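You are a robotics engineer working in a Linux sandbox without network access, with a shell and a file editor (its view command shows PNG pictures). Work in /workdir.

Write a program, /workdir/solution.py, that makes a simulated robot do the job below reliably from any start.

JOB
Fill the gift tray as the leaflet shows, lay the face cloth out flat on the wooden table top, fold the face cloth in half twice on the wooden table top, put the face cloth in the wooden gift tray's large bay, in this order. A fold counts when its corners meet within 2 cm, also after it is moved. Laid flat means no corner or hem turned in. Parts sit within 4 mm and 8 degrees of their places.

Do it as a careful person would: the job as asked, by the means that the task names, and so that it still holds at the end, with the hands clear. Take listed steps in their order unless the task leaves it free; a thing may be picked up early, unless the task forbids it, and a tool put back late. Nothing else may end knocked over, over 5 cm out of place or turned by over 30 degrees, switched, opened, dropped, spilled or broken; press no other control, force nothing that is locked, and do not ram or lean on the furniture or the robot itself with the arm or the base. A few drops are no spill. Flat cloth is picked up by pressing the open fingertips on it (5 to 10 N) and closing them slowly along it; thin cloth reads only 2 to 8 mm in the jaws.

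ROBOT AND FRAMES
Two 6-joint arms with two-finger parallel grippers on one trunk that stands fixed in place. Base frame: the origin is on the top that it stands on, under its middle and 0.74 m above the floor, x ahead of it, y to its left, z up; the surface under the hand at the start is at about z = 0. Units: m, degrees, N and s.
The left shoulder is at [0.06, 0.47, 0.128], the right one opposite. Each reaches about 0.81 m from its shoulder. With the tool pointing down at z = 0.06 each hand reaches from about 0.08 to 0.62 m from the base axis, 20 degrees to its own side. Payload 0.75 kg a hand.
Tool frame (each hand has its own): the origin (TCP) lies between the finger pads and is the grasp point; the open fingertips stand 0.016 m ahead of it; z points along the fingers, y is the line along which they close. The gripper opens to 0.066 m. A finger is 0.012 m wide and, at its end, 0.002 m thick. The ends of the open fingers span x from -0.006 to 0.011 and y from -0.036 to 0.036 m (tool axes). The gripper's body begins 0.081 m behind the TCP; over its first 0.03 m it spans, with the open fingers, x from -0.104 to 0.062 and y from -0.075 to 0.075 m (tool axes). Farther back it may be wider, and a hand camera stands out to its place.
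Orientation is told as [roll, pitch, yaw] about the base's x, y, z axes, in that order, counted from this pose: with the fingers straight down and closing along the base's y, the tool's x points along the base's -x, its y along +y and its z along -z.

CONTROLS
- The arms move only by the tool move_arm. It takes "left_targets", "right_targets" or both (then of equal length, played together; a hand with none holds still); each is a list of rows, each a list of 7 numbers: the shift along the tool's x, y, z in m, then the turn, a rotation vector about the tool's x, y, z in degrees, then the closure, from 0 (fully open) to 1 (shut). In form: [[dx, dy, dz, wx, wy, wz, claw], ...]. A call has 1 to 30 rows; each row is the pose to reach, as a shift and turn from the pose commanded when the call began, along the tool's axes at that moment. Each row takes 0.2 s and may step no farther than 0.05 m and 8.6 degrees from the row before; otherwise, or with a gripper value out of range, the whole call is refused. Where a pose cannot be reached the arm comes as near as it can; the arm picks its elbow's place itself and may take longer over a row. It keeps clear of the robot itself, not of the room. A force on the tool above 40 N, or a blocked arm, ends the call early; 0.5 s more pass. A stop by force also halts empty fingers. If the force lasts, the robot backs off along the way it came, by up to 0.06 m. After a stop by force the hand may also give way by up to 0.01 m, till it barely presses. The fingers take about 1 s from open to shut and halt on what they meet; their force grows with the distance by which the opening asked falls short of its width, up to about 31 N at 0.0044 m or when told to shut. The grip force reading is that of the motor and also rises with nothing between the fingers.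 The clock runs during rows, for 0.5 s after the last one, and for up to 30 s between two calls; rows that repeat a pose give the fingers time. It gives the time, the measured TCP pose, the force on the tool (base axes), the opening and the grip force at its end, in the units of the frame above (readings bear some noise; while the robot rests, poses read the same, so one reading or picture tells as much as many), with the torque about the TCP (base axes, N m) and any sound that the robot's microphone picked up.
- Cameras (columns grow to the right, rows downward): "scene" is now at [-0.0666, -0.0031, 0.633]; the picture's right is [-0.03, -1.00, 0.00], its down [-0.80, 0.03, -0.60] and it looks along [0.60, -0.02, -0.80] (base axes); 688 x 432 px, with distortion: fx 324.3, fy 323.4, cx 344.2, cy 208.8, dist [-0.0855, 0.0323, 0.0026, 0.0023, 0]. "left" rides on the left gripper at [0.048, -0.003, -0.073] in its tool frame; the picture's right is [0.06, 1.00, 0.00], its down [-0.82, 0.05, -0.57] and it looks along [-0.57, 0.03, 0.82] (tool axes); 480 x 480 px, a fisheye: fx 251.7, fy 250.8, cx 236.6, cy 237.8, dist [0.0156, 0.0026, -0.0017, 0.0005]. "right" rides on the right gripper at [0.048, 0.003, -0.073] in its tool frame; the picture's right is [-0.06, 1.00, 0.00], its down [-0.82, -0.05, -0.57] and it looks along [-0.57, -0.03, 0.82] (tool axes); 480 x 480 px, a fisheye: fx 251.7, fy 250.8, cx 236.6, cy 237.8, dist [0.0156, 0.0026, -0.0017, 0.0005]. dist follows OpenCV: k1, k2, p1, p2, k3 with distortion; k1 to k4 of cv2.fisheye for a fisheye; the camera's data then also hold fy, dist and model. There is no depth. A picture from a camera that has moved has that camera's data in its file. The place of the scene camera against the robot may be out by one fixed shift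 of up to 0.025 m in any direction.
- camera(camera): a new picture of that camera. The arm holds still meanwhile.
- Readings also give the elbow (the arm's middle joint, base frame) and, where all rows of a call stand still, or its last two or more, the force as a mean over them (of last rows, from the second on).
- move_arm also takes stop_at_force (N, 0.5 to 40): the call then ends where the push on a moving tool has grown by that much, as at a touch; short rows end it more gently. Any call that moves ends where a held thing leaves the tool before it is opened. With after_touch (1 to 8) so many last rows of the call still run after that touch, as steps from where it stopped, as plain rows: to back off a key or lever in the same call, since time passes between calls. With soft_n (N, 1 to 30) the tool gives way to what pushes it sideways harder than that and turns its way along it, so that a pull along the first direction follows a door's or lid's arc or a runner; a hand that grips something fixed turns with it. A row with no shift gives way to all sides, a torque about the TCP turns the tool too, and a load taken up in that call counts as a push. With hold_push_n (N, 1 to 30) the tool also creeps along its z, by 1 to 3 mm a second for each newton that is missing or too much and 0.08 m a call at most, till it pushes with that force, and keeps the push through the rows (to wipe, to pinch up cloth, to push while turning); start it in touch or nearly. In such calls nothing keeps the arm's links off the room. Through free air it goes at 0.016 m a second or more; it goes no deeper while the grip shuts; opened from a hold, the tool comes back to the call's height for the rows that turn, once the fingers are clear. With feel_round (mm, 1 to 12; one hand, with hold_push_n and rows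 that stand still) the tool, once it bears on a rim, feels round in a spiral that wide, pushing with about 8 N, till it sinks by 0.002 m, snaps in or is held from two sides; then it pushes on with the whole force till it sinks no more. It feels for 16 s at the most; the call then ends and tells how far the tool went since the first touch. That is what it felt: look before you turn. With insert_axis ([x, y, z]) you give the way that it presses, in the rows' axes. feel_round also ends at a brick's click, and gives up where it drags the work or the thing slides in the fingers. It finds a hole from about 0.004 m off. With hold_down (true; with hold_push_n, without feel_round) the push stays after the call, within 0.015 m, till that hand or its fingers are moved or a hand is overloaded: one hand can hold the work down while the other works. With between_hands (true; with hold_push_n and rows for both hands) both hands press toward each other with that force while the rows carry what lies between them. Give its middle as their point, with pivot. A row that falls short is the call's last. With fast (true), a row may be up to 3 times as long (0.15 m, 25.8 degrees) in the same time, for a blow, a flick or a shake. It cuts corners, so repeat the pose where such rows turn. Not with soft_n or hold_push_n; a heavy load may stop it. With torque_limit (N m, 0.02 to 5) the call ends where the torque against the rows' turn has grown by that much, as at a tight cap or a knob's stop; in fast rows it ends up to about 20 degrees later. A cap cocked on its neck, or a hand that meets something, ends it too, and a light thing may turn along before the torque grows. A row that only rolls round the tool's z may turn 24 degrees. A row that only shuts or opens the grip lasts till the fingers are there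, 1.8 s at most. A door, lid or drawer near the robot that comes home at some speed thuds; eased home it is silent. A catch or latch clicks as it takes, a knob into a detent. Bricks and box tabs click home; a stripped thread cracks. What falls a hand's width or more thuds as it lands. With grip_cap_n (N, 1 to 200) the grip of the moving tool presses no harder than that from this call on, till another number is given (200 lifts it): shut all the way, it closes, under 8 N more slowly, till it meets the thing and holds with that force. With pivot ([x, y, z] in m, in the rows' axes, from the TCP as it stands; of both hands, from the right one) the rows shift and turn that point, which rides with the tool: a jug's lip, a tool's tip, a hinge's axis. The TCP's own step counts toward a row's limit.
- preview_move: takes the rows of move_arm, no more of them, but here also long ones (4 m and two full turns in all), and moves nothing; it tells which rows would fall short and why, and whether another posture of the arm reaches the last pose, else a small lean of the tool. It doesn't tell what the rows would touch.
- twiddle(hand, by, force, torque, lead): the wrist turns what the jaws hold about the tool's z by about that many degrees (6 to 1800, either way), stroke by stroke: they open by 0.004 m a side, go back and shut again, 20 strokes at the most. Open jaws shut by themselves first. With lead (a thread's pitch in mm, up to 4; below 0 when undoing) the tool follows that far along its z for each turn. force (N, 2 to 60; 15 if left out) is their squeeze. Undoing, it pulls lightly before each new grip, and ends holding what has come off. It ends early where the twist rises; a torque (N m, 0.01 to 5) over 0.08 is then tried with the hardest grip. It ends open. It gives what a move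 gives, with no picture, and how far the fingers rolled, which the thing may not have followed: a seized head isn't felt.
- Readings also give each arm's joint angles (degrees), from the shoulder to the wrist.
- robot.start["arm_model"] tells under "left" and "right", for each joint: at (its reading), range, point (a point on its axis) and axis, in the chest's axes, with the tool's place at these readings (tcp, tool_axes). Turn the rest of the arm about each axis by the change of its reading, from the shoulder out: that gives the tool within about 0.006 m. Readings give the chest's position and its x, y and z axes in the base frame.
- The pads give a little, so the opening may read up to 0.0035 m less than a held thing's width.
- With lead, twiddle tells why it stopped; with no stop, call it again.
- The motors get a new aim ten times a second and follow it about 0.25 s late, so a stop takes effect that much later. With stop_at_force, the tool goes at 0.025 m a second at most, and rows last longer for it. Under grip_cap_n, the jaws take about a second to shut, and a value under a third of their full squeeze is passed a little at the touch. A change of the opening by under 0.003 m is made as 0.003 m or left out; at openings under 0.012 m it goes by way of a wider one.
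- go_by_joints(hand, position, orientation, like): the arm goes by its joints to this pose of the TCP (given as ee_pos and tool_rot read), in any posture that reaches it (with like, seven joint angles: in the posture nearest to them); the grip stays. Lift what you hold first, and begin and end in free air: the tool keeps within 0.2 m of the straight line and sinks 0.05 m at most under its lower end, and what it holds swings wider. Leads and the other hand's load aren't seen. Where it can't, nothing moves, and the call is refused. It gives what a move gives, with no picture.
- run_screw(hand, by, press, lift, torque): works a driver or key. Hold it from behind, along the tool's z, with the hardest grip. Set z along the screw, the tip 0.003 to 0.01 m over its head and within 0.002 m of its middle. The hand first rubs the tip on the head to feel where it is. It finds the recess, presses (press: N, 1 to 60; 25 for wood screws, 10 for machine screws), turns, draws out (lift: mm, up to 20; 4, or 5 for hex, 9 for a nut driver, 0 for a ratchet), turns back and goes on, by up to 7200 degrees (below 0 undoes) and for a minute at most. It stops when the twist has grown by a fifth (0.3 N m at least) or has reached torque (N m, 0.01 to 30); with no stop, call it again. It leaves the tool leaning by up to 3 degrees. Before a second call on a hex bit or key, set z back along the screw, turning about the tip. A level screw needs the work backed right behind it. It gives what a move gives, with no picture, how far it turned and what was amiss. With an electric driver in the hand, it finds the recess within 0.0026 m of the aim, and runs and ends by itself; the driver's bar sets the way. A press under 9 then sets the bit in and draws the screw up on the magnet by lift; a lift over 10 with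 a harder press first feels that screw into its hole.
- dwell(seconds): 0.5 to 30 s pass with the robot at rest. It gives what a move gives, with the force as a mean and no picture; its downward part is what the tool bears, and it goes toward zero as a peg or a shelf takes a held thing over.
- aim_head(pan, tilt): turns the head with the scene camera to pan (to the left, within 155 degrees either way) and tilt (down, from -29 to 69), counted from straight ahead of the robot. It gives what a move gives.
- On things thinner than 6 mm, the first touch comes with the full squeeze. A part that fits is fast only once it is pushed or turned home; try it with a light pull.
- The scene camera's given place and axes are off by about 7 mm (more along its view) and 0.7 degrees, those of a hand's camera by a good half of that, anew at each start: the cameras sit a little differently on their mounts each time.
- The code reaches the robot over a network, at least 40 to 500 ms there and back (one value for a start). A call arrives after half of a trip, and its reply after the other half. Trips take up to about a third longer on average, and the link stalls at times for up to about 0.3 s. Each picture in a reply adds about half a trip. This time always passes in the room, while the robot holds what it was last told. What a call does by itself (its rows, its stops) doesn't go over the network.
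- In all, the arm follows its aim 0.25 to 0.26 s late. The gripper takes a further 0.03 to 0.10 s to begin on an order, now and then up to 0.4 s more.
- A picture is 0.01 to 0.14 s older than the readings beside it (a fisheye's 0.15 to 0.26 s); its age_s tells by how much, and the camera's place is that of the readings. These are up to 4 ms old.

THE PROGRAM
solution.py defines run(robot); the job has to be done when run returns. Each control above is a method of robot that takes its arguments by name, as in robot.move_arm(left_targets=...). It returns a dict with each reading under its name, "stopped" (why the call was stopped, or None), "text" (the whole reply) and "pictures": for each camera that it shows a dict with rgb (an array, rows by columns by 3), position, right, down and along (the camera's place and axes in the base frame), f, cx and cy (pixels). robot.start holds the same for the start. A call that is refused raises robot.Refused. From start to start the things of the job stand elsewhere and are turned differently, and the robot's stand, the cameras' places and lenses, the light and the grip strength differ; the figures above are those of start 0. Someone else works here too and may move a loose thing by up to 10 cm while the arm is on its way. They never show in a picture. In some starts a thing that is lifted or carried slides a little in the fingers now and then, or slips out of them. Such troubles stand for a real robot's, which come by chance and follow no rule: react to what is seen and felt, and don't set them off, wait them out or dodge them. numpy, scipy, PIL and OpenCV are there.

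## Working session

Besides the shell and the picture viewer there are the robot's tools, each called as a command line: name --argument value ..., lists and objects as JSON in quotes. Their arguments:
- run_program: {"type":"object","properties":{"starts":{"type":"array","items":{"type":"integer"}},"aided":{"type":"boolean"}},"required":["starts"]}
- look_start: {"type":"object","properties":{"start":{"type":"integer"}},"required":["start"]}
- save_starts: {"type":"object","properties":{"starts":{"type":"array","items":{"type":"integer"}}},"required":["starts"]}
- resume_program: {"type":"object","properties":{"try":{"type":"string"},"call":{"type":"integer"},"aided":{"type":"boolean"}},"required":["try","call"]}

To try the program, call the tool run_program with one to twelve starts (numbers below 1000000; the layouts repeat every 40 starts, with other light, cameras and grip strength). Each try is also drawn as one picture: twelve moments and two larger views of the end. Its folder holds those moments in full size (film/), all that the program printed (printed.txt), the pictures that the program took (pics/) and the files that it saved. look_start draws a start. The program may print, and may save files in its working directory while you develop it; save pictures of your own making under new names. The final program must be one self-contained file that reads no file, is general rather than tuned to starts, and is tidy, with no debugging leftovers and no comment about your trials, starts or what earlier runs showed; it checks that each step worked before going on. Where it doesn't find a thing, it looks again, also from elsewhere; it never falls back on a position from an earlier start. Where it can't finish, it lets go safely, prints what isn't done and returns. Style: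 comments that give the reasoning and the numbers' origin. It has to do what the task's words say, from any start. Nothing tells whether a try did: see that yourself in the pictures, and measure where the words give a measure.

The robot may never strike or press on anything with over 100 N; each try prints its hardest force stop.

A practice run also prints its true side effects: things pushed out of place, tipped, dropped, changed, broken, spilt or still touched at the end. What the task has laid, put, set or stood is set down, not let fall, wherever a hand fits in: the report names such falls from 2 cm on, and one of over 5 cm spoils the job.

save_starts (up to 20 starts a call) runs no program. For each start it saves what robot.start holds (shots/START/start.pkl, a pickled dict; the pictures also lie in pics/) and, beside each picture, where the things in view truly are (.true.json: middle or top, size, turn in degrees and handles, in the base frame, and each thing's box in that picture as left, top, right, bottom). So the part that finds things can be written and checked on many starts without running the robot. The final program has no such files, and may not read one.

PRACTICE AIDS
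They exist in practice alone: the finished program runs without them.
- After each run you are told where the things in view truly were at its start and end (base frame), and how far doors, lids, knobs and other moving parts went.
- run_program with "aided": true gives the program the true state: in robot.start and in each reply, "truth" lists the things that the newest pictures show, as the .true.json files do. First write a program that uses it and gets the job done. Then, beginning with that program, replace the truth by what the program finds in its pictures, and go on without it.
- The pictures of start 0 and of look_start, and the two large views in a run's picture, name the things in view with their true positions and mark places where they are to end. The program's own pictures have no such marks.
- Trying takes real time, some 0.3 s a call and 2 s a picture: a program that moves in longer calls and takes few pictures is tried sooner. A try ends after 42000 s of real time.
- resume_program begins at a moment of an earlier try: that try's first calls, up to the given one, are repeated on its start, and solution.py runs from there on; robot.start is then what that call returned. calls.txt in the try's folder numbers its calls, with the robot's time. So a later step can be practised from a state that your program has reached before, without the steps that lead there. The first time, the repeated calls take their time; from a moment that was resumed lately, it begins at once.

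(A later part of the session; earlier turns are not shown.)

```bash
cd /workdir; cat src/d_arm.py src/e_cal.py src/i_run.py
```

```text
from c_things import *
# ----------------------------------------------------------------------------
# The arms.  All planning is done in true poses; an Arm turns them into commands,
# allowing for its joints' zero errors, their sag and their friction.
# ----------------------------------------------------------------------------
UPPER_ARM, FOREARM, HAND = vec(0.06, 0, 0.30), 0.30, 0.20       # links, from robot.start["arm_model"]
# The joints' ranges, narrowed so that neither the elbow (straight at 11) nor the wrist (at 0) gets stretched,
# and the forearm doesn't fold onto the shoulder (at about 160).
JOINT_LOW, JOINT_HIGH = vec(-170, -100, 24, -170, 15, -170), vec(170, 68, 155, 170, 122, 170)
WRIST_TO_TOOL = vec([0, 0, 1], [0, 1, 0], [-1, 0, 0])
FRICTION = vec(0.15, 0.5, 0.35, 0.25, 0.25, 0.2)    # degrees that each joint trails its aim, rather less than more
FULL_OPENING = 0.066
FINGERTIP = vec(0.003, 0, 0.016)                    # middle of the fingers' ends, tool frame
TOUCH, SLIP = 'touch', 'slip'       # the stops of a move that are to be expected


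class Trouble(Exception):
    """A step can't go on as planned."""


def claw_for(opening):
    return float(np.clip(1 - opening / FULL_OPENING, 0, 1))


def tips_at(xy, z, R):
    """The tool's pose that puts the middle of the fingertips there."""
    return pose(at(xy, z), R) @ pose(-FINGERTIP)


def tips_of(T):
    return apply(T, FINGERTIP)


def forward(shoulder, q):
    R = turn([0, 0, q[0]]) @ turn([0, q[1], 0])
    p = shoulder + R @ UPPER_ARM
    R = R @ turn([0, q[2] - 90, 0])
    p = p + FOREARM * R[:, 0]
    R = R @ Rotation.from_euler('XYX', q[3:], degrees=True).as_matrix()
    return pose(p + HAND * R[:, 0], R @ WRIST_TO_TOOL)


def inverse(shoulder, T):
    """Joint angles (elbow up) for a tool pose; beyond reach the arm comes out stretched."""
    w = T[:3, 3] - HAND * T[:3, 2] - shoulder
    upper, d = np.linalg.norm(UPPER_ARM), np.linalg.norm(w)
    rise = np.degrees(np.arcsin(w[2] / d))
    a, b = (np.degrees(np.arccos(np.clip((u * u + d * d - v * v) / (2 * u * d), -1, 1)))
            for u, v in ((upper, FOREARM), (FOREARM, upper)))
    q0, q1 = heading(w), heading(UPPER_ARM[::2]) - rise - a
    q2 = 90 - q1 + b - rise
    M = (turn([0, 0, q0]) @ turn([0, q1 + q2 - 90, 0])).T @ T[:3, :3] @ WRIST_TO_TOOL.T
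    wrist = np.arctan2(M[1, 0], -M[2, 0]), np.arccos(np.clip(M[0, 0], -1, 1)), np.arctan2(M[0, 1], M[0, 2])
    return np.r_[q0, q1, q2, np.degrees(wrist)]


class Arm:
    def __init__(self, side, start):
        self.side = side
        self.shoulder = vec(0.06, 0.47 if side == 'left' else -0.47, 0.128)
        self.zero_errors, self.shift = np.zeros(6), np.zeros(3)     # found by calibrate()
        self.sag = np.zeros(6)                                      # learnt from every free move
        self.update(start)
        self.command, self.claw = self.read, claw_for(self.width)
        self.aim, self.unsure = self.pose, False        # a stop leaves the command known only roughly
        self.told_mount = np.linalg.inv(self.read) @ View(start['pictures'][side]).told
        self.mount = self.told_mount

    def update(self, reply):
        self.read = pose(reply[self.side + '_ee_pos'], tool_axes(reply[self.side + '_tool_rot']))
        self.width, self.angles = reply[self.side + '_grip_width'], reply[self.side + '_joint angles']

    def true(self, read):
        return pose(self.shift) @ forward(self.shoulder, inverse(self.shoulder, read) + self.zero_errors)

    @property
    def pose(self):
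        return self.true(self.read)

    def joints(self, T):
        """What the joints read when the tool is truly at T."""
        return inverse(self.shoulder, pose(-self.shift) @ T) - self.zero_errors

    def reaches(self, T):
        q = self.joints(T)
        return bool(np.all((q > JOINT_LOW) & (q < JOINT_HIGH)))

    def eased(self, T):
        """T, or if that is just too far, T leant outward about the fingertips, which brings the wrist nearer."""
        tips = tips_of(T)
        axis = at(toward(heading(tips - self.shoulder) - 90), 0)
        leant = (tips_at(tips, tips[2], turn(lean * axis) @ T[:3, :3]) for lean in (4, 8, 12))
        return T if self.reaches(T) else next(filter(self.reaches, leant), T)

    def way(self, T0, T):
        """The shift and turn from T0 to T; the long way round if the wrist's stop bars the short one."""
        d = offset(T, T0)
        if abs((self.joints(T) - self.joints(T0))[5] - d[3:] @ T0[:3, 2]) > 180:
            d[3:] -= 360 * unit(d[3:])
        return d

    def commands(self, poses):
        """Commands that lead each joint by its friction, in the direction that it has to go."""
        q = inverse(self.shoulder, self.read)
        lead = np.clip(inverse(self.shoulder, self.command) - q - self.sag, -FRICTION, FRICTION)
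        out = []
        for T in poses:
            if not self.reaches(T) and self.reaches(self.aim):      # it may start out at full stretch
                raise Trouble('the %s hand cannot reach %s' % (self.side, T[:3, 3].round(2)))
            q, before = self.joints(T), q
            lead = np.clip(lead + 4 * (q - before), -FRICTION, FRICTION)
            out.append(forward(self.shoulder, q + self.sag + lead))
        return out

    def learn_sag(self):
        """What a joint at rest in free air trails by beyond its friction is sag."""
        trail = inverse(self.shoulder, self.command) - inverse(self.shoulder, self.read)
        self.sag = np.clip(np.clip(self.sag, trail - FRICTION, trail + FRICTION), -3, 3)

    def fingers(self, tool):
        """The fingers as part of a scene: first their tips, then the rest."""
        return [(finger_model(self.width, *span), tool) for span in ((-0.025, 0.016), (-0.06, -0.025))]


class Body:
    """The robot: both arms, their moves and the cameras."""

    def __init__(self, robot):
        self.robot = robot
        self.left, self.right = self.arms = Arm('left', robot.start), Arm('right', robot.start)
        self.scene_pose = None
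        self.at_rest = True

    def call(self, control, **arguments):
        """Runs a control and takes in its readings.  Gives TOUCH or SLIP if it was stopped by one."""
        reply = getattr(self.robot, control)(**arguments)
        self.at_rest = control == 'dwell'
        why = reply.get('stopped') or 'out of reach' * ('out of reach' in reply['text'])
        for arm in self.arms:
            arm.update(reply)
        if not why or 'as was asked' in why:
            return TOUCH if why else None
        log('  STOP', why[:120])  #dbg
        for arm in self.arms:       # any other stop ends the commands where the tools are
            arm.command, arm.aim = arm.read, arm.pose
        if 'left the' not in why:
            raise Trouble('an arm is held up')
        return SLIP

    def move(self, goals, step=0.04, rows=1, touching=False, **options):
        """Runs the arms through their waypoints together.  Gives why the move was stopped, or None.

        goals: {arm: [(pose or None, opening or None), ...]}, None keeping what is.
        """
        paths = {arm: [(arm.aim, arm.claw)] for arm in goals}
        for waypoints in zip(*goals.values()):
            legs = []
            for (arm, path), (T, opening) in zip(paths.items(), waypoints):
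                T0, claw0 = path[-1]
                legs.append((path, T0, claw0, np.zeros(6) if T is None else arm.way(T0, arm.eased(T)),
                             0 if opening is None else claw_for(opening) - claw0))
            # Rows may be 0.05 m and 8.6 degrees; the margin is for the friction lead.
            n = int(np.ceil(max([rows] + [max(np.linalg.norm(d[:3]) / step, np.linalg.norm(d[3:]) / 6.5) - 1e-6
                                          for _, _, _, d, _ in legs])))
            for path, T0, claw0, d, closing in legs:
                path += [(nudged(T0, d * k / n), claw0 + closing * k / n) for k in range(1, n + 1)]
        plans = {arm: list(zip(arm.commands([T for T, _ in path[1:]]), path[1:])) for arm, path in paths.items()}
        for first in range(0, len(next(iter(plans.values()))), 30):
            stopped = self.play({arm: plan[first:first + 30] for arm, plan in plans.items()}, options)
            if stopped:
                return stopped
        if not touching:
            for arm in goals:
                if not (arm.unsure and self.rejoin(arm, arm.aim)):
                    arm.learn_sag()
        return None

    def play(self, plans, options):
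        """One call of move_arm.  Rows count from the commanded pose, so that is kept track of."""
        targets = {}
        for arm, plan in plans.items():
            steps = [(np.linalg.inv(arm.command) @ command, claw) for command, (_, claw) in plan]
            targets[arm.side + '_targets'] = [
                np.r_[D[:3, 3], rotvec_of(D[:3, :3]), np.clip(claw, 0, 1)].tolist() for D, claw in steps]
            arm.claw = steps[-1][1]
        stopped = self.call('move_arm', **targets, **options)
        for arm, plan in plans.items():
            arm.unsure |= bool(stopped)
            if not stopped:
                arm.command, (arm.aim, _) = plan[-1]
            elif stopped == TOUCH:      # that leaves the command on its way, as far as the tool has got
                command, aim = min([(arm.command, arm.aim)] + [(command, aim) for command, (aim, _) in plan],
                                   key=lambda pair: np.linalg.norm(offset(pair[1], arm.pose)[:3]))
                arm.command, arm.aim = command, aim
            log('   %s %s aim %s err %s w %.4f %s' % (arm.side[0], len(plan), mm(arm.aim[:3, 3]), mmdeg(offset(arm.pose, plan[-1][1][0])), arm.width, (stopped or '')[:150]))  #dbg
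        return stopped

    def go(self, arm, *poses, opening=None, **options):
        return self.move({arm: [(T, opening) for T in poses]}, **options)

    def settle(self, arms, within=0.001, tries=8):
        """Repeats the aims till friction has let the tools get there."""
        for _ in range(tries):
            gaps = {arm: offset(arm.pose, arm.aim) for arm in arms}
            off = [arm for arm, d in gaps.items() if np.linalg.norm(d[:3]) > within or np.linalg.norm(d[3:]) > 0.8]
            if any(np.linalg.norm(gaps[arm][:3]) > 0.02 for arm in off):
                raise Trouble('an arm is held up')      # pushing on would only press harder
            if not off or self.move({arm: [(None, None)] for arm in off}):
                return

    def grip(self, arms, opening, rows=1, **options):
        """Moves the fingers alone, so that a tool in touch keeps its push."""
        targets = {}
        for arm in arms:
            claws = np.linspace(arm.claw, arm.claw if opening is None else claw_for(opening), rows + 1)[1:]
            arm.claw = claws[-1]
            targets[arm.side + '_targets'] = [[0] * 6 + [float(claw)] for claw in claws]
        return self.call('move_arm', **targets, **options)

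    def rejoin(self, arm, T):
        """A short free move by joints.  Unlike rows it names its end outright, so it settles the
        commanded pose, which stops and pressing leave uncertain by a centimetre.  False if refused."""
        T = arm.eased(T)
        [command] = arm.commands([T])
        angles = Rotation.from_matrix(command[:3, :3] @ FINGERS_DOWN).as_euler('xyz', degrees=True)
        try:
            stopped = self.call('go_by_joints', hand=arm.side, position=command[:3, 3].tolist(),
                                orientation=angles.tolist(), like=arm.angles)
        except self.robot.Refused:      # as when the hands are close together
            return False
        if not stopped:
            arm.command, arm.aim, arm.unsure = command, T, False
        log('   %s rejoin aim %s err %s w %.4f %s' % (arm.side[0], mm(T[:3, 3]), mmdeg(offset(arm.pose, T)), arm.width, (stopped or '')[:150]))  #dbg
        return True

    def lift(self, arms, height):
        """Takes the hands up out of a touch, which has shifted their commands by an unknown height."""
        arms = [arm for arm in arms if not self.rejoin(arm, pose(UP * height) @ arm.pose)]
        if arms and not self.move({arm: [(pose(UP * (height + 0.01)) @ arm.pose, None)] for arm in arms}, touching=True):
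            for arm in arms:
                shift = pose(UP * (arm.pose - arm.aim)[2, 3])
                arm.command, arm.aim = shift @ arm.command, shift @ arm.aim

    def set_free(self):
        """After any trouble: sets down whatever the hands still hold, right below, and takes them clear."""
        self.call('dwell', seconds=0.5)     # jaws that have just lost their load are still closing
        shut = [arm for arm in self.arms if arm.claw > 0.99]
        holding = [arm for arm in shut if arm.width > 0.002]
        for _ in range(3 if holding else 0):    # the joints' friction can pass for a touch, but not thrice
            if not self.move({arm: [(pose(UP * min(0, 0.016 - tips_of(arm.pose)[2])) @ arm.pose, None)]
                              for arm in holding}, 0.005, touching=True, stop_at_force=6):
                break
        if shut:
            self.grip(shut, min(max(arm.width for arm in shut) + 0.03, FULL_OPENING))
        self.lift([arm for arm in self.arms if tips_of(arm.pose)[2] < 0.07], 0.06)
        self.lift([arm for arm in self.arms if np.linalg.norm(offset(arm.pose, arm.aim)[:3]) > 0.01], 0.01)

    def persist(self, step, tries):
        """Repeats a step till it tells that the work is done.  After trouble it lets go safely and goes on."""
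        troubled = False
        for _ in range(tries):
            try:
                if troubled:
                    self.set_free()
                troubled = False
                if step():
                    return True
            except (Trouble, self.robot.Refused) as trouble:
                print('Trying again, since', trouble)
                log('TROUBLE', trouble)  #dbg
                troubled = True
        return False

    def look(self, arm=None):
        """A balanced picture, from a hand or else the head, with its camera's true pose."""
        if not self.at_rest and arm:        # a hand's picture is up to 0.26 s old
            self.call('dwell', seconds=0.5)
        name = arm.side if arm else 'scene'
        view = View(self.robot.camera(camera=name)['pictures'][name])
        if arm:
            view.read = view.told @ np.linalg.inv(arm.told_mount)
            view.tool = arm.true(view.read)
            view.T, view.fingers = view.tool @ arm.mount, arm.fingers(view.tool)
        elif self.scene_pose is not None:
            view.T = self.scene_pose
        return balance(view)
from d_arm import *
# ----------------------------------------------------------------------------
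# Calibration.  Fingers and cameras lie millimetres and degrees from where they
# are read, but the pockets leave little more than 1 mm a side.  The tray, whose
# shape is known, serves as the target for all three cameras.
# ----------------------------------------------------------------------------
HEAD = dict(pan=8, tilt=55)     # shows the tray and the whole free table at once
REST = {'left': pose((0.31, 0.60, 0.24), down(0)), 'right': pose((0.33, -0.52, 0.26), down(0))}


def park(body, *arms):
    """Takes the hands up and aside, out of the head camera's way."""
    goals = {}
    for arm in [arm for arm in arms if arm.aim is not REST[arm.side]]:
        up = arm.aim.copy()
        up[2, 3] = max(up[2, 3], 0.14)
        goals[arm] = [(up if arm.reaches(up) else None, None), (REST[arm.side], None)]
    if goals:
        body.move(goals)
    for arm in goals:
        body.rejoin(arm, REST[arm.side])


def find_tray(view, rest=()):
    """The tray's pose by the view's camera pose; that may be well off, so the tray may come out tilted."""
    T, share = search(view, TRAY, (0.004, 0.03), range(0, 360, 10), list(rest), tilt=4, rise=0.015)
    return T if share > 0.4 else None


def levelled(T):
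    return flat_pose(T[:2, 3], 0, yaw_of(T))


def find_mount(arm, view):
    """Where the camera sits on its hand, from where it sees the fingertips."""
    def mount(x):
        return pose(x) @ arm.told_mount

    x, [(share, _)] = fit([view], lambda x: [(view.tool @ mount(x), view.fingers)], [0.005] * 3, (30, 20, 12, 6, 3, 2))
    log('mount', arm.side, mm(x), '%.2f' % share); keep(view, view.fingers, 'mount')  #dbg
    if share > 0.6:
        arm.mount = mount(x)
    view.T = view.tool @ arm.mount
    return share > 0.6


def solve_errors(body, tray, head, shots):
    """Fits the tray's pose, the head camera's and the arms' errors to the head's view and the hands' shots.

    Gives the tray's pose, or None if the pictures don't agree, as when it was moved between them.
    """
    mounts = {arm: arm.mount for arm in body.arms}
    views = [head] + [view for _, view in shots]
    # Tray: shift, turn.  Head: shift, turn.  Each arm: joint zeros, a shift, the camera's turn
    # about the fingertips and its remaining shift.
    spread = np.r_[0.03, 0.03, 2, [0.015] * 3, [0.7] * 3,
                   np.tile([1, 0.5, 0.5, 2.5, 2, 2] + [0.003] * 3 + [0.4] * 3 + [0.0004] * 3, 2)]

    def arrange(x):
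        placed = (TRAY, nudged(tray, np.r_[x[:2], 0, 0, 0, x[2]]))
        for arm, e in zip(body.arms, x[9:].reshape(2, -1)):
            arm.zero_errors, arm.shift = e[:6], e[6:9]
            arm.mount = nudged(pose(FINGERTIP), np.r_[e[12:], e[9:12]]) @ pose(-FINGERTIP) @ mounts[arm]
        tools = [arm.true(view.read) for arm, view in shots]
        return [(nudged(head.told, x[3:9]), [placed])] + [
            (tool @ arm.mount, [placed] + [(model, tool) for model, _ in view.fingers])
            for tool, (arm, view) in zip(tools, shots)]

    # First bring the pink insert to where each picture shows it (to 3 pixels), then fit the edges.
    seen = [view.project(apply(match(view, TRAY, [tray], [], 45)[0], TRAY.pivot)) for view in views]

    def coarse(z):
        gaps = [view.project(apply(scene[0][1], TRAY.pivot), camera) - pixel
                for view, (camera, scene), pixel in zip(views, arrange(z * spread), seen)]
        return np.r_[np.ravel(gaps) / 3, z]

    start = least_squares(coarse, np.zeros(len(spread)), loss='soft_l1', max_nfev=15).x * spread
    x, met = fit(views, arrange, spread, (10, 6, 4, 2, 2), start)
    for i, (view, (_, scene)) in enumerate(zip(views, arrange(x))): keep(view, scene, 'cal%d' % i)  #dbg
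    agreed = min(share for share, _ in met) > 0.45
    body.scene_pose, [(_, tray)] = arrange(x * agreed)[0]
    for arm in body.arms:
        arm.aim = arm.pose
        log('cal', arm.side, arm.zero_errors.round(1), mm(arm.shift), mmdeg(offset(arm.mount, arm.told_mount)))  #dbg
    log('met', ' '.join('%.2f/%d' % m for m in met), 'tray', mm(tray[:2, 3]), '%.1f' % yaw_of(tray), 'head', mmdeg(x[3:9]))  #dbg
    return tray if agreed else None


def calibrate(body):
    """Finds the true poses of hands and cameras.  Gives the tray's pose."""
    left, right = body.arms
    park(body, left, right)
    for pan in (HEAD['pan'], HEAD['pan'], 35, -25):
        body.robot.aim_head(pan=pan, tilt=HEAD['tilt'])
        body.scene_pose = None
        tray = find_tray(body.look())
        if tray is None:
            continue
        tray = levelled(tray)
        x, y = apply(tray, TRAY.pivot / 2)[:2]
        # Views from several sides tell the joints' errors apart; the last ones are from where the cloth is folded.
        stations = {left: [((x - 0.02, y, 0.20), down(0)), ((x, y + 0.06, 0.17), down(-70)),
                           ((x - 0.03, y - 0.03, 0.15), down(0, 15)), ((x, y - 0.12, 0.17), down(60)),
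                           ((0.26, 0.10, 0.16), down(70))],
                    right: [((0.36, -0.08, 0.24), down(95, 15, 95)), ((0.27, 0.04, 0.19), down(85, 10, 85)),
                            ((0.18, -0.04, 0.25), down(70, 10, 70))]}
        shots, mounted = [], set()
        for arm in body.arms:
            for T in [pose(p, R) for p, R in stations[arm] if arm.reaches(pose(p, R))]:
                body.go(arm, T, opening=FULL_OPENING)
                shots.append((arm, body.look(arm)))
                if arm not in mounted and find_mount(*shots[-1]):
                    mounted.add(arm)
            park(body, arm)
        body.robot.aim_head(**HEAD)
        tray = solve_errors(body, tray, body.look(), shots) if len(mounted) == 2 else None
        if tray is not None:
            return tray
    raise Trouble('the gift tray was not found')
from h_cloth import *
# ----------------------------------------------------------------------------
# The job
# ----------------------------------------------------------------------------
def run(robot):
    body = Body(robot)
    to_do = ['fill the gift tray', 'spread the face cloth, fold it twice and put it in the large bay']
    try:
        filler = Filler(body, calibrate(body))
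        checkpoint('cal', body, filler.tray)  #dbg
        filler.survey()
        filler.fill()
        checkpoint('filled', body, filler)  #dbg
        to_do = to_do[1:]
        Folder(body, filler).fold_and_stow()
        to_do = ['put a part back that has left its place in the gift tray']
        filler.inspect()
        filler.fill()       # moves nothing if that look has found all in place
        print('The gift tray is filled, with the folded face cloth in its large bay.')
    except (Trouble, robot.Refused) as trouble:
        print('Not done: %s.  Reason: %s.' % ('; '.join(to_do), trouble))
        log('GAVE UP', trouble)  #dbg
    try:
        body.set_free()
        park(body, *body.arms)
    except (Trouble, robot.Refused) as trouble:
        print('The hands could not be taken clear: %s.' % trouble)
    body.look(); rel('end'); final_parts()  #dbg
```

```bash
cd /workdir; cat src/h_cloth.py; cat tmp/ds.sh; cat tmp/main_drop2.py
```

```text
from g_outline import *
# ----------------------------------------------------------------------------
# The cloth: spread, folded toward the robot, folded from right to left, laid in the bay.
# ----------------------------------------------------------------------------
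LOOSE, FLAT, HALVED, QUARTERED, STOWED, FINISHED = range(6)
WORK_Y = -0.06              # middle line of the spread cloth: both hands reach all that they must from there
STAGE = vec(0.26, 0.04)     # where a corner is dragged to, within reach of both hands
PINCH_PUSH, PINCH_FORCE = 7, 14     # the full squeeze would leave lasting tucks; under 12 N the jaws stall
HEM_FORCE, HEM_OPENING = 10, 0.04
CORNER_OPENING = 0.048       # a narrower span of this stiff cloth doesn't buckle
HOVER = 0.07                # the fingertips' height for a look from the hand
# Round the second fold the outer layer's way is longer by pi times the layers' spacing, some 22 mm.
# Shifting the first fold's upper layer by half of that shares it out between the two ends.
STAGGER = 0.008
HEM_ALONG = 0.016           # a hem is gripped this far from its corners
RELEASE = 0.037             # the stack is let go this far beyond the bay's middle: the outer finger just has room
ASIDE = 0.022               # it is gripped this far from its middle toward its open side, which would sag most
# The way there: the fingertips' distance back from that spot and to its left, and their height.  The stack hangs
# 0.11 m, and its lowest layer fans out onward and would tuck under.  So it comes in low over the tray's near left
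# corner, whose two walls comb that layer back and outward, and is then dragged onto the floor.
LANDING = ((0.155, 0.09, 0.20), (0.155, 0.09, 0.124), (0.125, 0.01, 0.11), (0.08, -0.025, 0.09),
           (0.031, -0.01, 0.05), (0.008, 0, 0.026), (0, 0, 0.018))


def holds_cloth(arm):
    return 0.002 < arm.width < 0.025        # one pinched layer reads 4 to 6 mm, two read 8 to 13


class Folder:
    def __init__(self, body, filler):
        self.body, self.filler = body, filler
        self.left, self.right = body.arms
        self.sides = {self.left: 1, self.right: -1}
        self.stage, self.sweeps = LOOSE, 0
        self.outline = None     # as the head saw it last

    # ---- seeing ----

    def overview(self, layers=1):
        park(self.body, *self.body.arms)
        self.outline = Outline(self.body.look(), 0, layers * LAYER)
        note_cloth('over', self.outline.view, self.outline)  #dbg
        return self.outline

    def close_up(self, arm, around, layers=1):
        """The outline as the hand itself sees it, so that its own errors drop out of its moves."""
        outline = Outline(self.body.look(arm), 0, layers * LAYER, around, 0.12)
        note_cloth(arm.side, outline.view, outline)  #dbg
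        # Head and hand agree to some 15 mm; beyond that someone has moved the cloth.
        if not holds_cloth(arm): log('  agree %.1f' % (1000 * outline.distance_from(self.outline)))  #dbg
        if not holds_cloth(arm) and outline.distance_from(self.outline) > 0.022:
            raise Trouble('the face cloth is not where it was')
        return outline

    def corner_from(self, arm, xy):
        corner = self.close_up(arm, xy).corner_near(xy)
        log('corner', arm.side, mm(corner.xy), 'from guess', mm(corner.xy - xy), '%.0f %.1f' % (corner.angle, 1000 * corner.rough))  #dbg
        return corner

    # ---- gripping ----

    def hover(self, spots, opening):
        """Brings the fingertips over their spots, {arm: (xy, tool axes)}."""
        self.body.move({arm: [(tips_at(xy, z, R), opening) for z in (0.10, HOVER)] for arm, (xy, R) in spots.items()})

    def press(self, spots, height, push):
        """Presses the fingertips on their spots, where the cloth is that high.  Gives where they came down."""
        def lower(*heights, **options):
            self.body.move({arm: [(tips_at(xy, z, R), None) for z in heights] for arm, (xy, R) in spots.items()},
                           **options)

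        lower(0.05, height + 0.014)
        self.body.settle(list(spots), 0.002, 4)
        lower(height - 0.002, step=0.006, touching=True)
        self.body.grip(spots, None, 5, hold_push_n=push)
        for arm, (xy, _) in spots.items(): log('landed', arm.side, mm(tips_of(arm.pose) - at(xy, 0)), STATE['reply'][arm.side + '_force'])  #dbg
        return {arm: tips_of(arm.pose)[:2] for arm in spots}

    def pinch(self, arms, force=PINCH_FORCE, thickest=0.011):
        """Shuts the pressed fingers slowly and lifts what they have got off the table.  Gives how thick it was."""
        stopped = self.body.grip(arms, 0, 5, hold_push_n=PINCH_PUSH, grip_cap_n=force)
        # The buckling cloth can pass for a slip, or stall the jaws.
        if stopped or any(arm.width > thickest for arm in arms):
            log('NOTE regrip', stopped, mm([arm.width for arm in arms]))  #dbg
            self.body.grip(arms, 0, 2, hold_push_n=PINCH_PUSH, grip_cap_n=force + 4)
        for arm in arms: log('pinched', arm.side, 'w %.4f' % arm.width, mm(tips_of(arm.pose)), STATE['reply'][arm.side + '_finger_force'])  #dbg
        thickness = max(arm.width for arm in arms)
        self.body.lift(arms, 0.012)
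        return thickness

    def carry(self, paths, step=0.025, touching=False):
        """Moves the hands that hold the cloth through their poses, {arm: [pose, ...]}."""
        goals = {arm: [(T, None) for T in path] for arm, path in paths.items()}
        if not all(map(holds_cloth, paths)) or self.body.move(goals, step, touching=touching):
            raise Trouble('the face cloth was not held')

    def take_hem(self, ends, across, lean):
        """Both hands pinch the hem between two corners, {arm: xy}; the cloth lies toward `across` of it.

        The outer finger comes down just beside the hem.  The inner one doesn't slip on the cloth, so
        the jaws gather what lies up to its spot.  Gives the corners as the hands saw them.
        """
        def spots():
            along = unit(ends[self.left] - ends[self.right])
            inward = left_of(along) * np.sign(left_of(along) @ across)
            return {arm: (ends[arm] - side * HEM_ALONG * along + 0.014 * inward,
                          down(heading(-side * along), lean, heading(-side * along))) for arm, side in self.sides.items()}

        self.hover(spots(), HEM_OPENING)
        ends = {arm: self.corner_from(arm, xy).xy for arm, xy in ends.items()}
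        self.press(spots(), LAYER, PINCH_PUSH)
        self.pinch(list(ends), force=HEM_FORCE)
        return ends

    # ---- spreading ----

    def set_down(self, ends, opening, shift=(0, 0)):
        """Lays what is pinched on the table, {arm: xy}, and undoes the pinch in touch, which irons
        its crease out.  The hands may shift meanwhile, so that a hem's inner finger stays at rest."""
        poses = {arm: tips_at(xy, 0.003, arm.aim[:3, :3]) for arm, xy in ends.items()}
        self.carry({arm: [T] for arm, T in poses.items()}, 0.008, touching=True)
        self.body.move({arm: [(pose(at(shift, 0)) @ T, opening)] for arm, T in poses.items()}, rows=6, touching=True)
        self.body.lift(ends, 0.04)

    def drag(self, corner):
        """Draws the cloth by a corner to where both hands reach it.  The pinch goes across the
        diagonal, since that also throws small flaps open."""
        arm, yaw = self.right, heading(corner.inward)
        self.hover({arm: (corner.inside(0.038), down(yaw))}, CORNER_OPENING)
        corner = self.corner_from(arm, corner.xy)
        start = self.press({arm: (corner.inside(0.038), down(yaw))}, LAYER, PINCH_PUSH)[arm]
        self.pinch([arm])
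        self.carry({arm: [tips_at(xy, z, down(yaw)) for xy, z in ((start, 0.03), (STAGE, 0.03), (STAGE, 0.016))]})
        self.set_down({arm: STAGE}, CORNER_OPENING)

    def spread(self, first, second):
        """Lifts the cloth by the hem between two corners till it hangs, and lays it down toward the robot."""
        apart = 12      # the hands lean apart, or their bodies would touch on a slack hem
        half = SIDE / 2 - HEM_ALONG - 0.006     # a little slack, lest they pull it out of each other's grip
        self.take_hem({self.left: first.xy, self.right: second.xy}, first.inward + second.inward, apart)

        def both(*way):     # x, z and lean of the fingertips; the lean lets the arms reach high enough
            return {arm: [tips_at((x, WORK_Y + side * half), z,
                                  down(-90 * side, lean, -45 * side) if lean else down(-90 * side, apart, -90 * side))
                          for x, z, lean in way] for arm, side in self.sides.items()}

        self.carry(both((0.27, 0.06, 0), (0.40, 0.315, 40), (0.49, 0.315, 45)))
        self.carry(both((0.48, 0.275, 45), (0.40, 0.24, 40)))
        self.carry(both((0.255, 0.07, 20), (0.185, 0.016, 0)))
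        self.set_down({arm: (0.175, WORK_Y + side * half) for arm, side in self.sides.items()},
                      HEM_OPENING, (-HEM_OPENING / 2, 0))

    def free_edges(self, outline):
        """Pairs of corners that have one whole edge of the cloth between them, counter-clockwise."""
        return [(a, b) for a in outline.corners for b in outline.corners
                if 0.8 < np.linalg.norm(b.xy - a.xy) / SIDE < 1.08
                and min(a.edges[0] @ unit(b.xy - a.xy), b.edges[1] @ unit(a.xy - b.xy)) > 0.9
                and outline.deviation(a.xy, b.xy) < 0.03]

    def can_take(self, arm, corner):
        return all(arm.reaches(tips_at(corner.inside(0.035), z, down(heading(corner.inward)))) for z in (0, 0.10))

    def flatten(self):
        """One step toward a flat cloth.  True if it lies flat already."""
        outline = self.overview()
        edges = sorted(self.free_edges(outline), key=lambda e: -unit(e[1].xy - e[0].xy) @ (0, -1))
        log('flatten', len(outline.corners), len(edges), '%.4f' % outline.area, mm([np.linalg.norm(a.xy - b.xy) for a, b in edges]))  #dbg
        lengths = [np.linalg.norm(a.xy - b.xy) for a, b in edges]
        if len(edges) == 4 and min(lengths) > 0.93 * max(lengths):     # a tucked corner shortens an edge by more
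            return True
        edges = [(a, b) for a, b in edges if (b.xy - a.xy)[1] < -0.1
                 and self.can_take(self.left, a) and self.can_take(self.right, b)]
        corners = [c for c in outline.corners if self.can_take(self.right, c) and c.inward @ (STAGE - c.xy) < 0.08]
        if edges:
            self.spread(*edges[0])
        elif corners:
            self.drag(min(corners, key=lambda c: c.inward @ (STAGE - c.xy)))
        return False

    def bring(self, corners, goal, ahead, layers):
        """Slides the cloth under the pressed fingertips, till its middle is at the goal and it faces ahead."""
        middle, skew = corners.mean(0), heading(corners[0] + corners[3] - corners[1] - corners[2]) - 90
        arm = self.right if self.right.reaches(tips_at(middle, 0.10, down(0))) else self.left
        self.hover({arm: (middle, down(skew))}, FULL_OPENING)
        self.press({arm: (middle, down(skew))}, layers * LAYER, 4)
        self.body.go(arm, tips_at(goal, tips_of(arm.aim)[2], down(heading(ahead))), step=0.015, touching=True)
        self.body.lift([arm], 0.05)

    # ---- folding ----

    def swing(self, starts, ends, stations):
        """Carries the held edge over an arc; stations are (share of the way, the fingertips' height)."""
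        self.carry({arm: [tips_at(starts[arm] + u * (ends[arm] - starts[arm]), z, arm.aim[:3, :3]) for u, z in stations]
                    for arm in starts})

    def unroll(self, arms, onward, opening, stroke):
        """Opens the jaws on a finished fold.  The inner finger keeps its place, lest it drag the layers;
        then it rises a little and strokes onward, which tips the gathered hem the right way."""
        self.body.move({arm: [(pose(at(onward * (opening - arm.width) / 2, 0)) @ arm.aim, opening)] for arm in arms},
                       rows=6, touching=True)
        self.body.move({arm: [(pose(at(onward * d, z)) @ arm.aim, None) for d, z in ((0, 0.012), (stroke, 0.014), (stroke, 0.06))]
                        for arm in arms}, 0.012)

    def fold_first(self, corners):
        """Both hands bring the far edge onto the near one."""
        back = unit(corners[0] - corners[3])
        far = self.take_hem({self.left: corners[3], self.right: corners[2]}, back, 0)
        near = {arm: xy + (SIDE - 0.016) * back for arm, xy in far.items()}     # the pinch draws the cloth along

        def ends():     # the gathered hem unrolls to some 30 mm, and the stagger skews it a little
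            along = unit(near[self.left] - near[self.right])
            return {arm: near[arm] + (STAGGER - side * (HEM_ALONG + 0.002)) * along - (0.029 - 0.0015 * side) * left_of(along)
                    for arm, side in self.sides.items()}

        starts = {arm: tips_of(arm.aim)[:2] for arm in far}
        self.swing(starts, ends(), ((0.05, 0.03), (0.25, 0.08), (0.5, 0.095), (0.7, 0.08)))
        for arm in far:
            with contextlib.suppress(Trouble):      # if the corner is hidden now, the estimate has to do
                near[arm] = self.corner_from(arm, near[arm]).xy
        self.swing(starts, ends(), ((1, 0.028), (1, 0.012)))
        self.body.settle(self.body.arms, 0.0015, 3)
        for arm in near: log('fold1 w %.4f' % arm.width, 'end err', mm(tips_of(arm.pose) - at(ends()[arm], 0.012)))  #dbg
        self.unroll(self.body.arms, back, 0.046, 0)

    def fold_second(self, corners):
        """The right hand brings the middle of the right end, both layers, onto the left end."""
        arm, middle = self.right, 0.072
        along = unit(corners[0] - corners[1])
        ahead = -left_of(along)

        def end_seen(guess, outward):
            """The point of an end that lies `middle` ahead of the open edge."""
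            outline = self.close_up(arm, guess - 0.02 * ahead, 2)
            inner = guess - 0.04 * outward - 0.04 * ahead
            inner += (middle - outline.extent(inner + 0.015 * outward, -ahead, 0.016)) * ahead
            log('  end', mm(inner + outline.extent(inner, outward, 0.015) * outward - guess))  #dbg
            return inner + outline.extent(inner, outward, 0.015) * outward

        R = down(heading(ahead))
        self.hover({arm: (corners[1] + middle * ahead + 0.022 * along, R)}, CORNER_OPENING)
        right_end = end_seen(corners[1] + middle * ahead, -along)
        left_end = right_end + corners[0] - corners[1] - 0.018 * along      # the pinch draws the cloth along
        landed = self.press({arm: (right_end + 0.022 * along, R)}, 2 * LAYER, PINCH_PUSH)[arm]
        # From the end to the inner finger, and 11 mm by which the layers creep on when they are let go.
        held = landed - right_end + (arm.width / 2 + 0.011) * along
        held -= 2 * (held @ along) * along      # mirrored by the fold
        # A pinch that closes no further than 11 mm has a ridge in it that slips out, and holds that much less.
        held += np.interp(self.pinch([arm]), (0.009, 0.011), (0, 0.007)) * along
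        if arm.width < 0.0055:
            raise Trouble('the pinch has missed a layer')
        # Half way over, and a little toward the robot, the hand's camera has the left end in full view.
        self.swing({arm: landed}, {arm: left_end + held - 0.02 * ahead}, ((0.05, 0.03), (0.25, 0.08), (0.55, 0.09)))
        with contextlib.suppress(Trouble):
            left_end = end_seen(left_end, along)
        self.swing({arm: landed}, {arm: left_end + held}, ((0.75, 0.072), (1, 0.038), (1, 0.02)))
        self.body.settle([arm], 0.0015, 3)
        log('fold2 held', mm(held), 'end err', mm(tips_of(arm.pose) - at(left_end + held, 0.02)))  #dbg
        self.unroll([arm], along, FULL_OPENING, 0.025)

    def needs_sweep(self, outline, corners):
        return self.sweeps < 3 and outline.is_rolled(corners)       # what three sweeps don't shift is a shadow

    def sweep(self, corners, floor=0.0):
        """Strokes a rolled-back hem to the left, just above the flat layers.  It stands in a bow, so
        the fingers pass on both sides of its middle."""
        along = unit(corners[0] - corners[1])
        ahead = -left_of(along)
        way = [tips_at(corners[0] + 0.068 * ahead - short * along, floor + z, down(heading(-along)))
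               for short, z in ((0.11, 0.09), (0.11, 0.033), (0.005, 0.033), (0.005, 0.09))]
        self.body.go(self.left, *way[:2], opening=0.04, step=0.03)
        self.body.settle([self.left], 0.002, 3)
        self.body.go(self.left, *way[2:], step=0.012, touching=True)
        self.sweeps += 1

    # ---- into the tray ----

    def bay(self):
        """The middle of the large bay, and the way across it that leads ahead."""
        tray = self.filler.tray
        return apply(tray, at(LARGE_BAY, 0))[:2], tray[:2, 1] * np.sign(tray[0, 1])

    def stow(self, corners):
        """The left hand pinches the far edge, where the layers hang together, and lays the stack in the bay."""
        arm = self.left

        def way(xy, ahead, *stations):
            """Poses by how far back of xy and how high the fingertips are.  The hand is rolled, so that
            the outer finger is on the table when the inner one is on the stack."""
            R = down(heading(ahead) - 90, 14, heading(-ahead))
            return [tips_at(xy - back * ahead + left * left_of(ahead), z, R) for back, left, z in stations]

        ahead = unit(corners[2] + corners[3] - corners[0] - corners[1])
        middle = corners.mean(0) + ASIDE * left_of(ahead)
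        self.hover({arm: (middle + 0.05 * ahead, down(heading(ahead) - 90))}, FULL_OPENING)
        start = middle + (self.close_up(arm, middle + 0.075 * ahead, 4).extent(middle, ahead, 0.04) - 0.026) * ahead
        self.press({arm: (start, way(start, ahead, (0, 0, 0))[0][:3, :3])}, 0.009, PINCH_PUSH)
        self.pinch([arm], thickest=0.023)
        self.carry({arm: way(start, ahead, (0.01, 0, 0.05), (0.06, 0, 0.11), (0.10, 0, 0.20))})
        for _ in range(2):      # the second look shows whether the tray has been moved meanwhile
            self.filler.seek_tray(self.body.look())
            bay, onward = self.bay()
            end = bay + RELEASE * onward + (ASIDE - 0.01) * left_of(onward)     # it drifts toward its open side
            self.carry({arm: way(end, onward, LANDING[0])})
        rel('hang')  #dbg
        self.carry({arm: way(end, onward, *LANDING[1:4])}, 0.016)
        self.carry({arm: way(end, onward, *LANDING[4:])}, 0.016, touching=True)
        log('  bay', mm(bay), 'tips', mm(tips_of(arm.pose)), 'w %.4f' % arm.width)  #dbg
        self.body.go(arm, *way(end, onward, (-0.008, 0, 0.02)), opening=FULL_OPENING, rows=6, touching=True)
        self.body.go(arm, pose(UP * 0.06) @ arm.aim, step=0.012)

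    def in_bay(self, points, margin):
        """Which of the points lie within the large bay, widened by the margin."""
        local = apply(np.linalg.inv(levelled(self.filler.tray)), np.insert(points, 2, 0, -1))[..., :2]
        return (np.abs(local - LARGE_BAY) < vec(*BAY_SIZE) / 2 + margin).all(-1)

    def tidy(self):
        """One step toward a cloth that lies smooth and wholly inside the bay.  True if it does already."""
        arm = self.left     # it looks from a little ahead of the bay's middle, so that its fingers hide nothing
        bay, onward = self.bay()
        self.filler.travel(pose(at(bay + (0.008, 0), 0.22), down(0)), 0.12, opening=FULL_OPENING)
        outline = Outline(self.body.look(arm), FLOOR + 3 * LAYER, FLOOR + 4 * LAYER)
        self.filler.track_tray(outline.view)
        note_cloth('bay', outline.view, outline); rel('stowed'); checkpoint('stowed', self.body, self)  #dbg
        corners = outline.rectangle(SIDE / 2, SIDE / 2, 0.035)
        if corners is None:
            raise Trouble('the face cloth has come unfolded in the tray')
        if self.needs_sweep(outline, corners):
            log('NOTE sweep in bay')  #dbg
            self.sweep(corners, FLOOR)
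        elif not self.in_bay(outline.points, 0.004).all():
            log('NOTE bring in bay')  #dbg
            self.bring(corners, bay, onward, 5)
        else:
            return True
        return False

    # ---- the whole ----

    def advance(self):
        """Looks at the cloth and takes the next step that it needs.  True once it needs none."""
        # Each step, with the cloth's size and layers before it and where its middle should be.
        steps = {FLAT: (self.fold_first, (SIDE, SIDE), 1, (0.295, WORK_Y)),
                 HALVED: (self.fold_second, (SIDE / 2, SIDE), 2, (0.23, WORK_Y)),
                 QUARTERED: (self.stow, (SIDE / 2, SIDE / 2), 4, (0.235, 0.0))}
        if self.stage not in steps:
            self.stage += self.flatten() if self.stage == LOOSE else self.tidy()
            return self.stage == FINISHED
        step, size, layers, place = steps[self.stage]
        outline = self.overview(layers)
        corners = outline.rectangle(*size, 0.025)
        rel('step%d' % (self.stage - 1)); checkpoint('step%d' % (self.stage - 1), self.body, self, corners)  #dbg
        if self.stage == QUARTERED and self.in_bay(outline.middle, 0):
            self.stage = STOWED
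        elif corners is None:       # a fold that was cut short at its very end has still done its work
            folded = self.stage < QUARTERED and outline.rectangle(*steps[self.stage + 1][1], 0.015) is not None
            self.stage = self.stage + 1 if folded else LOOSE
        elif self.stage == QUARTERED and self.needs_sweep(outline, corners):
            log('NOTE sweep')  #dbg
            self.sweep(corners)
        elif np.linalg.norm(corners.mean(0) - place) > 0.03 or abs(heading(corners[0] - corners[1]) - 90) > 10:
            log('NOTE bring', mm(corners.mean(0) - place))  #dbg
            self.bring(corners, place, toward(0), layers)
        else:
            step(corners)
            self.stage += 1
        return False

    def fold_and_stow(self):
        if not self.body.persist(self.advance, 24):     # without any trouble it takes seven steps
            raise Trouble('the face cloth is not ' + ('laid out flat', 'folded', 'folded twice', 'in the bay',
                                                     'lying neatly in the bay')[self.stage])
for d in /workdir/runs/$1*; do echo "== $(basename $d) $(grep -c . $d/log.txt)"; grep -h "DROP\|LOCATED\|plan turn\|TROUBLE\|GAVE\|PARTS\|RESULT.*None" $d/log.txt | sed 's/^ *\([0-9]*\) *[0-9.]* /\1 /; s/ err \[.*//' | cut -c1-120 | grep -v "RESULT"; done
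def run(robot):
    body=Body(Spy(robot)); tray=calibrate(body); f=Filler(body,tray); v=variant(); rng=np.random.default_rng(v); arm=body.left
    f.survey(); forced=v%40>=30; left={'soap dish':int(v%3==0),'soap':int(v%3!=0),'tin':1+(v%2)}; put=f.put
    def dropper(part,held):
        if not left[part.name]: return put(part,held)
        left[part.name]-=1; origin=arm.pose@held
        goal=f.place_of(part,pose(np.zeros(3),down(0,LEAN))@held); u=rng.uniform(0.35,0.8) if v<40 else rng.uniform(0.15,0.95)
        P=goal.copy(); P[:3,3]=at(origin[:2,3]+u*(goal-origin)[:2,3],CARRY_HEIGHT+0.01*(part is not f.dish))
        T=P@np.linalg.inv(held)
        if forced: T=nudged(T,np.r_[0,0,0.03+0.02*rng.random(),rng.choice([-50,50]),0,0])
        if not arm.reaches(T): T=P@np.linalg.inv(held)
        f.travel(T,T[2,3],step=0.025); body.grip([arm],FULL_OPENING); log('DROP',part.name); checkpoint('drop%d'%STATE['calls'],body,tray)
    f.put=dropper
    try: f.fill()
    except Trouble as e: log('GAVE UP',e)
    park(body,arm); body.look(); final_parts()
```

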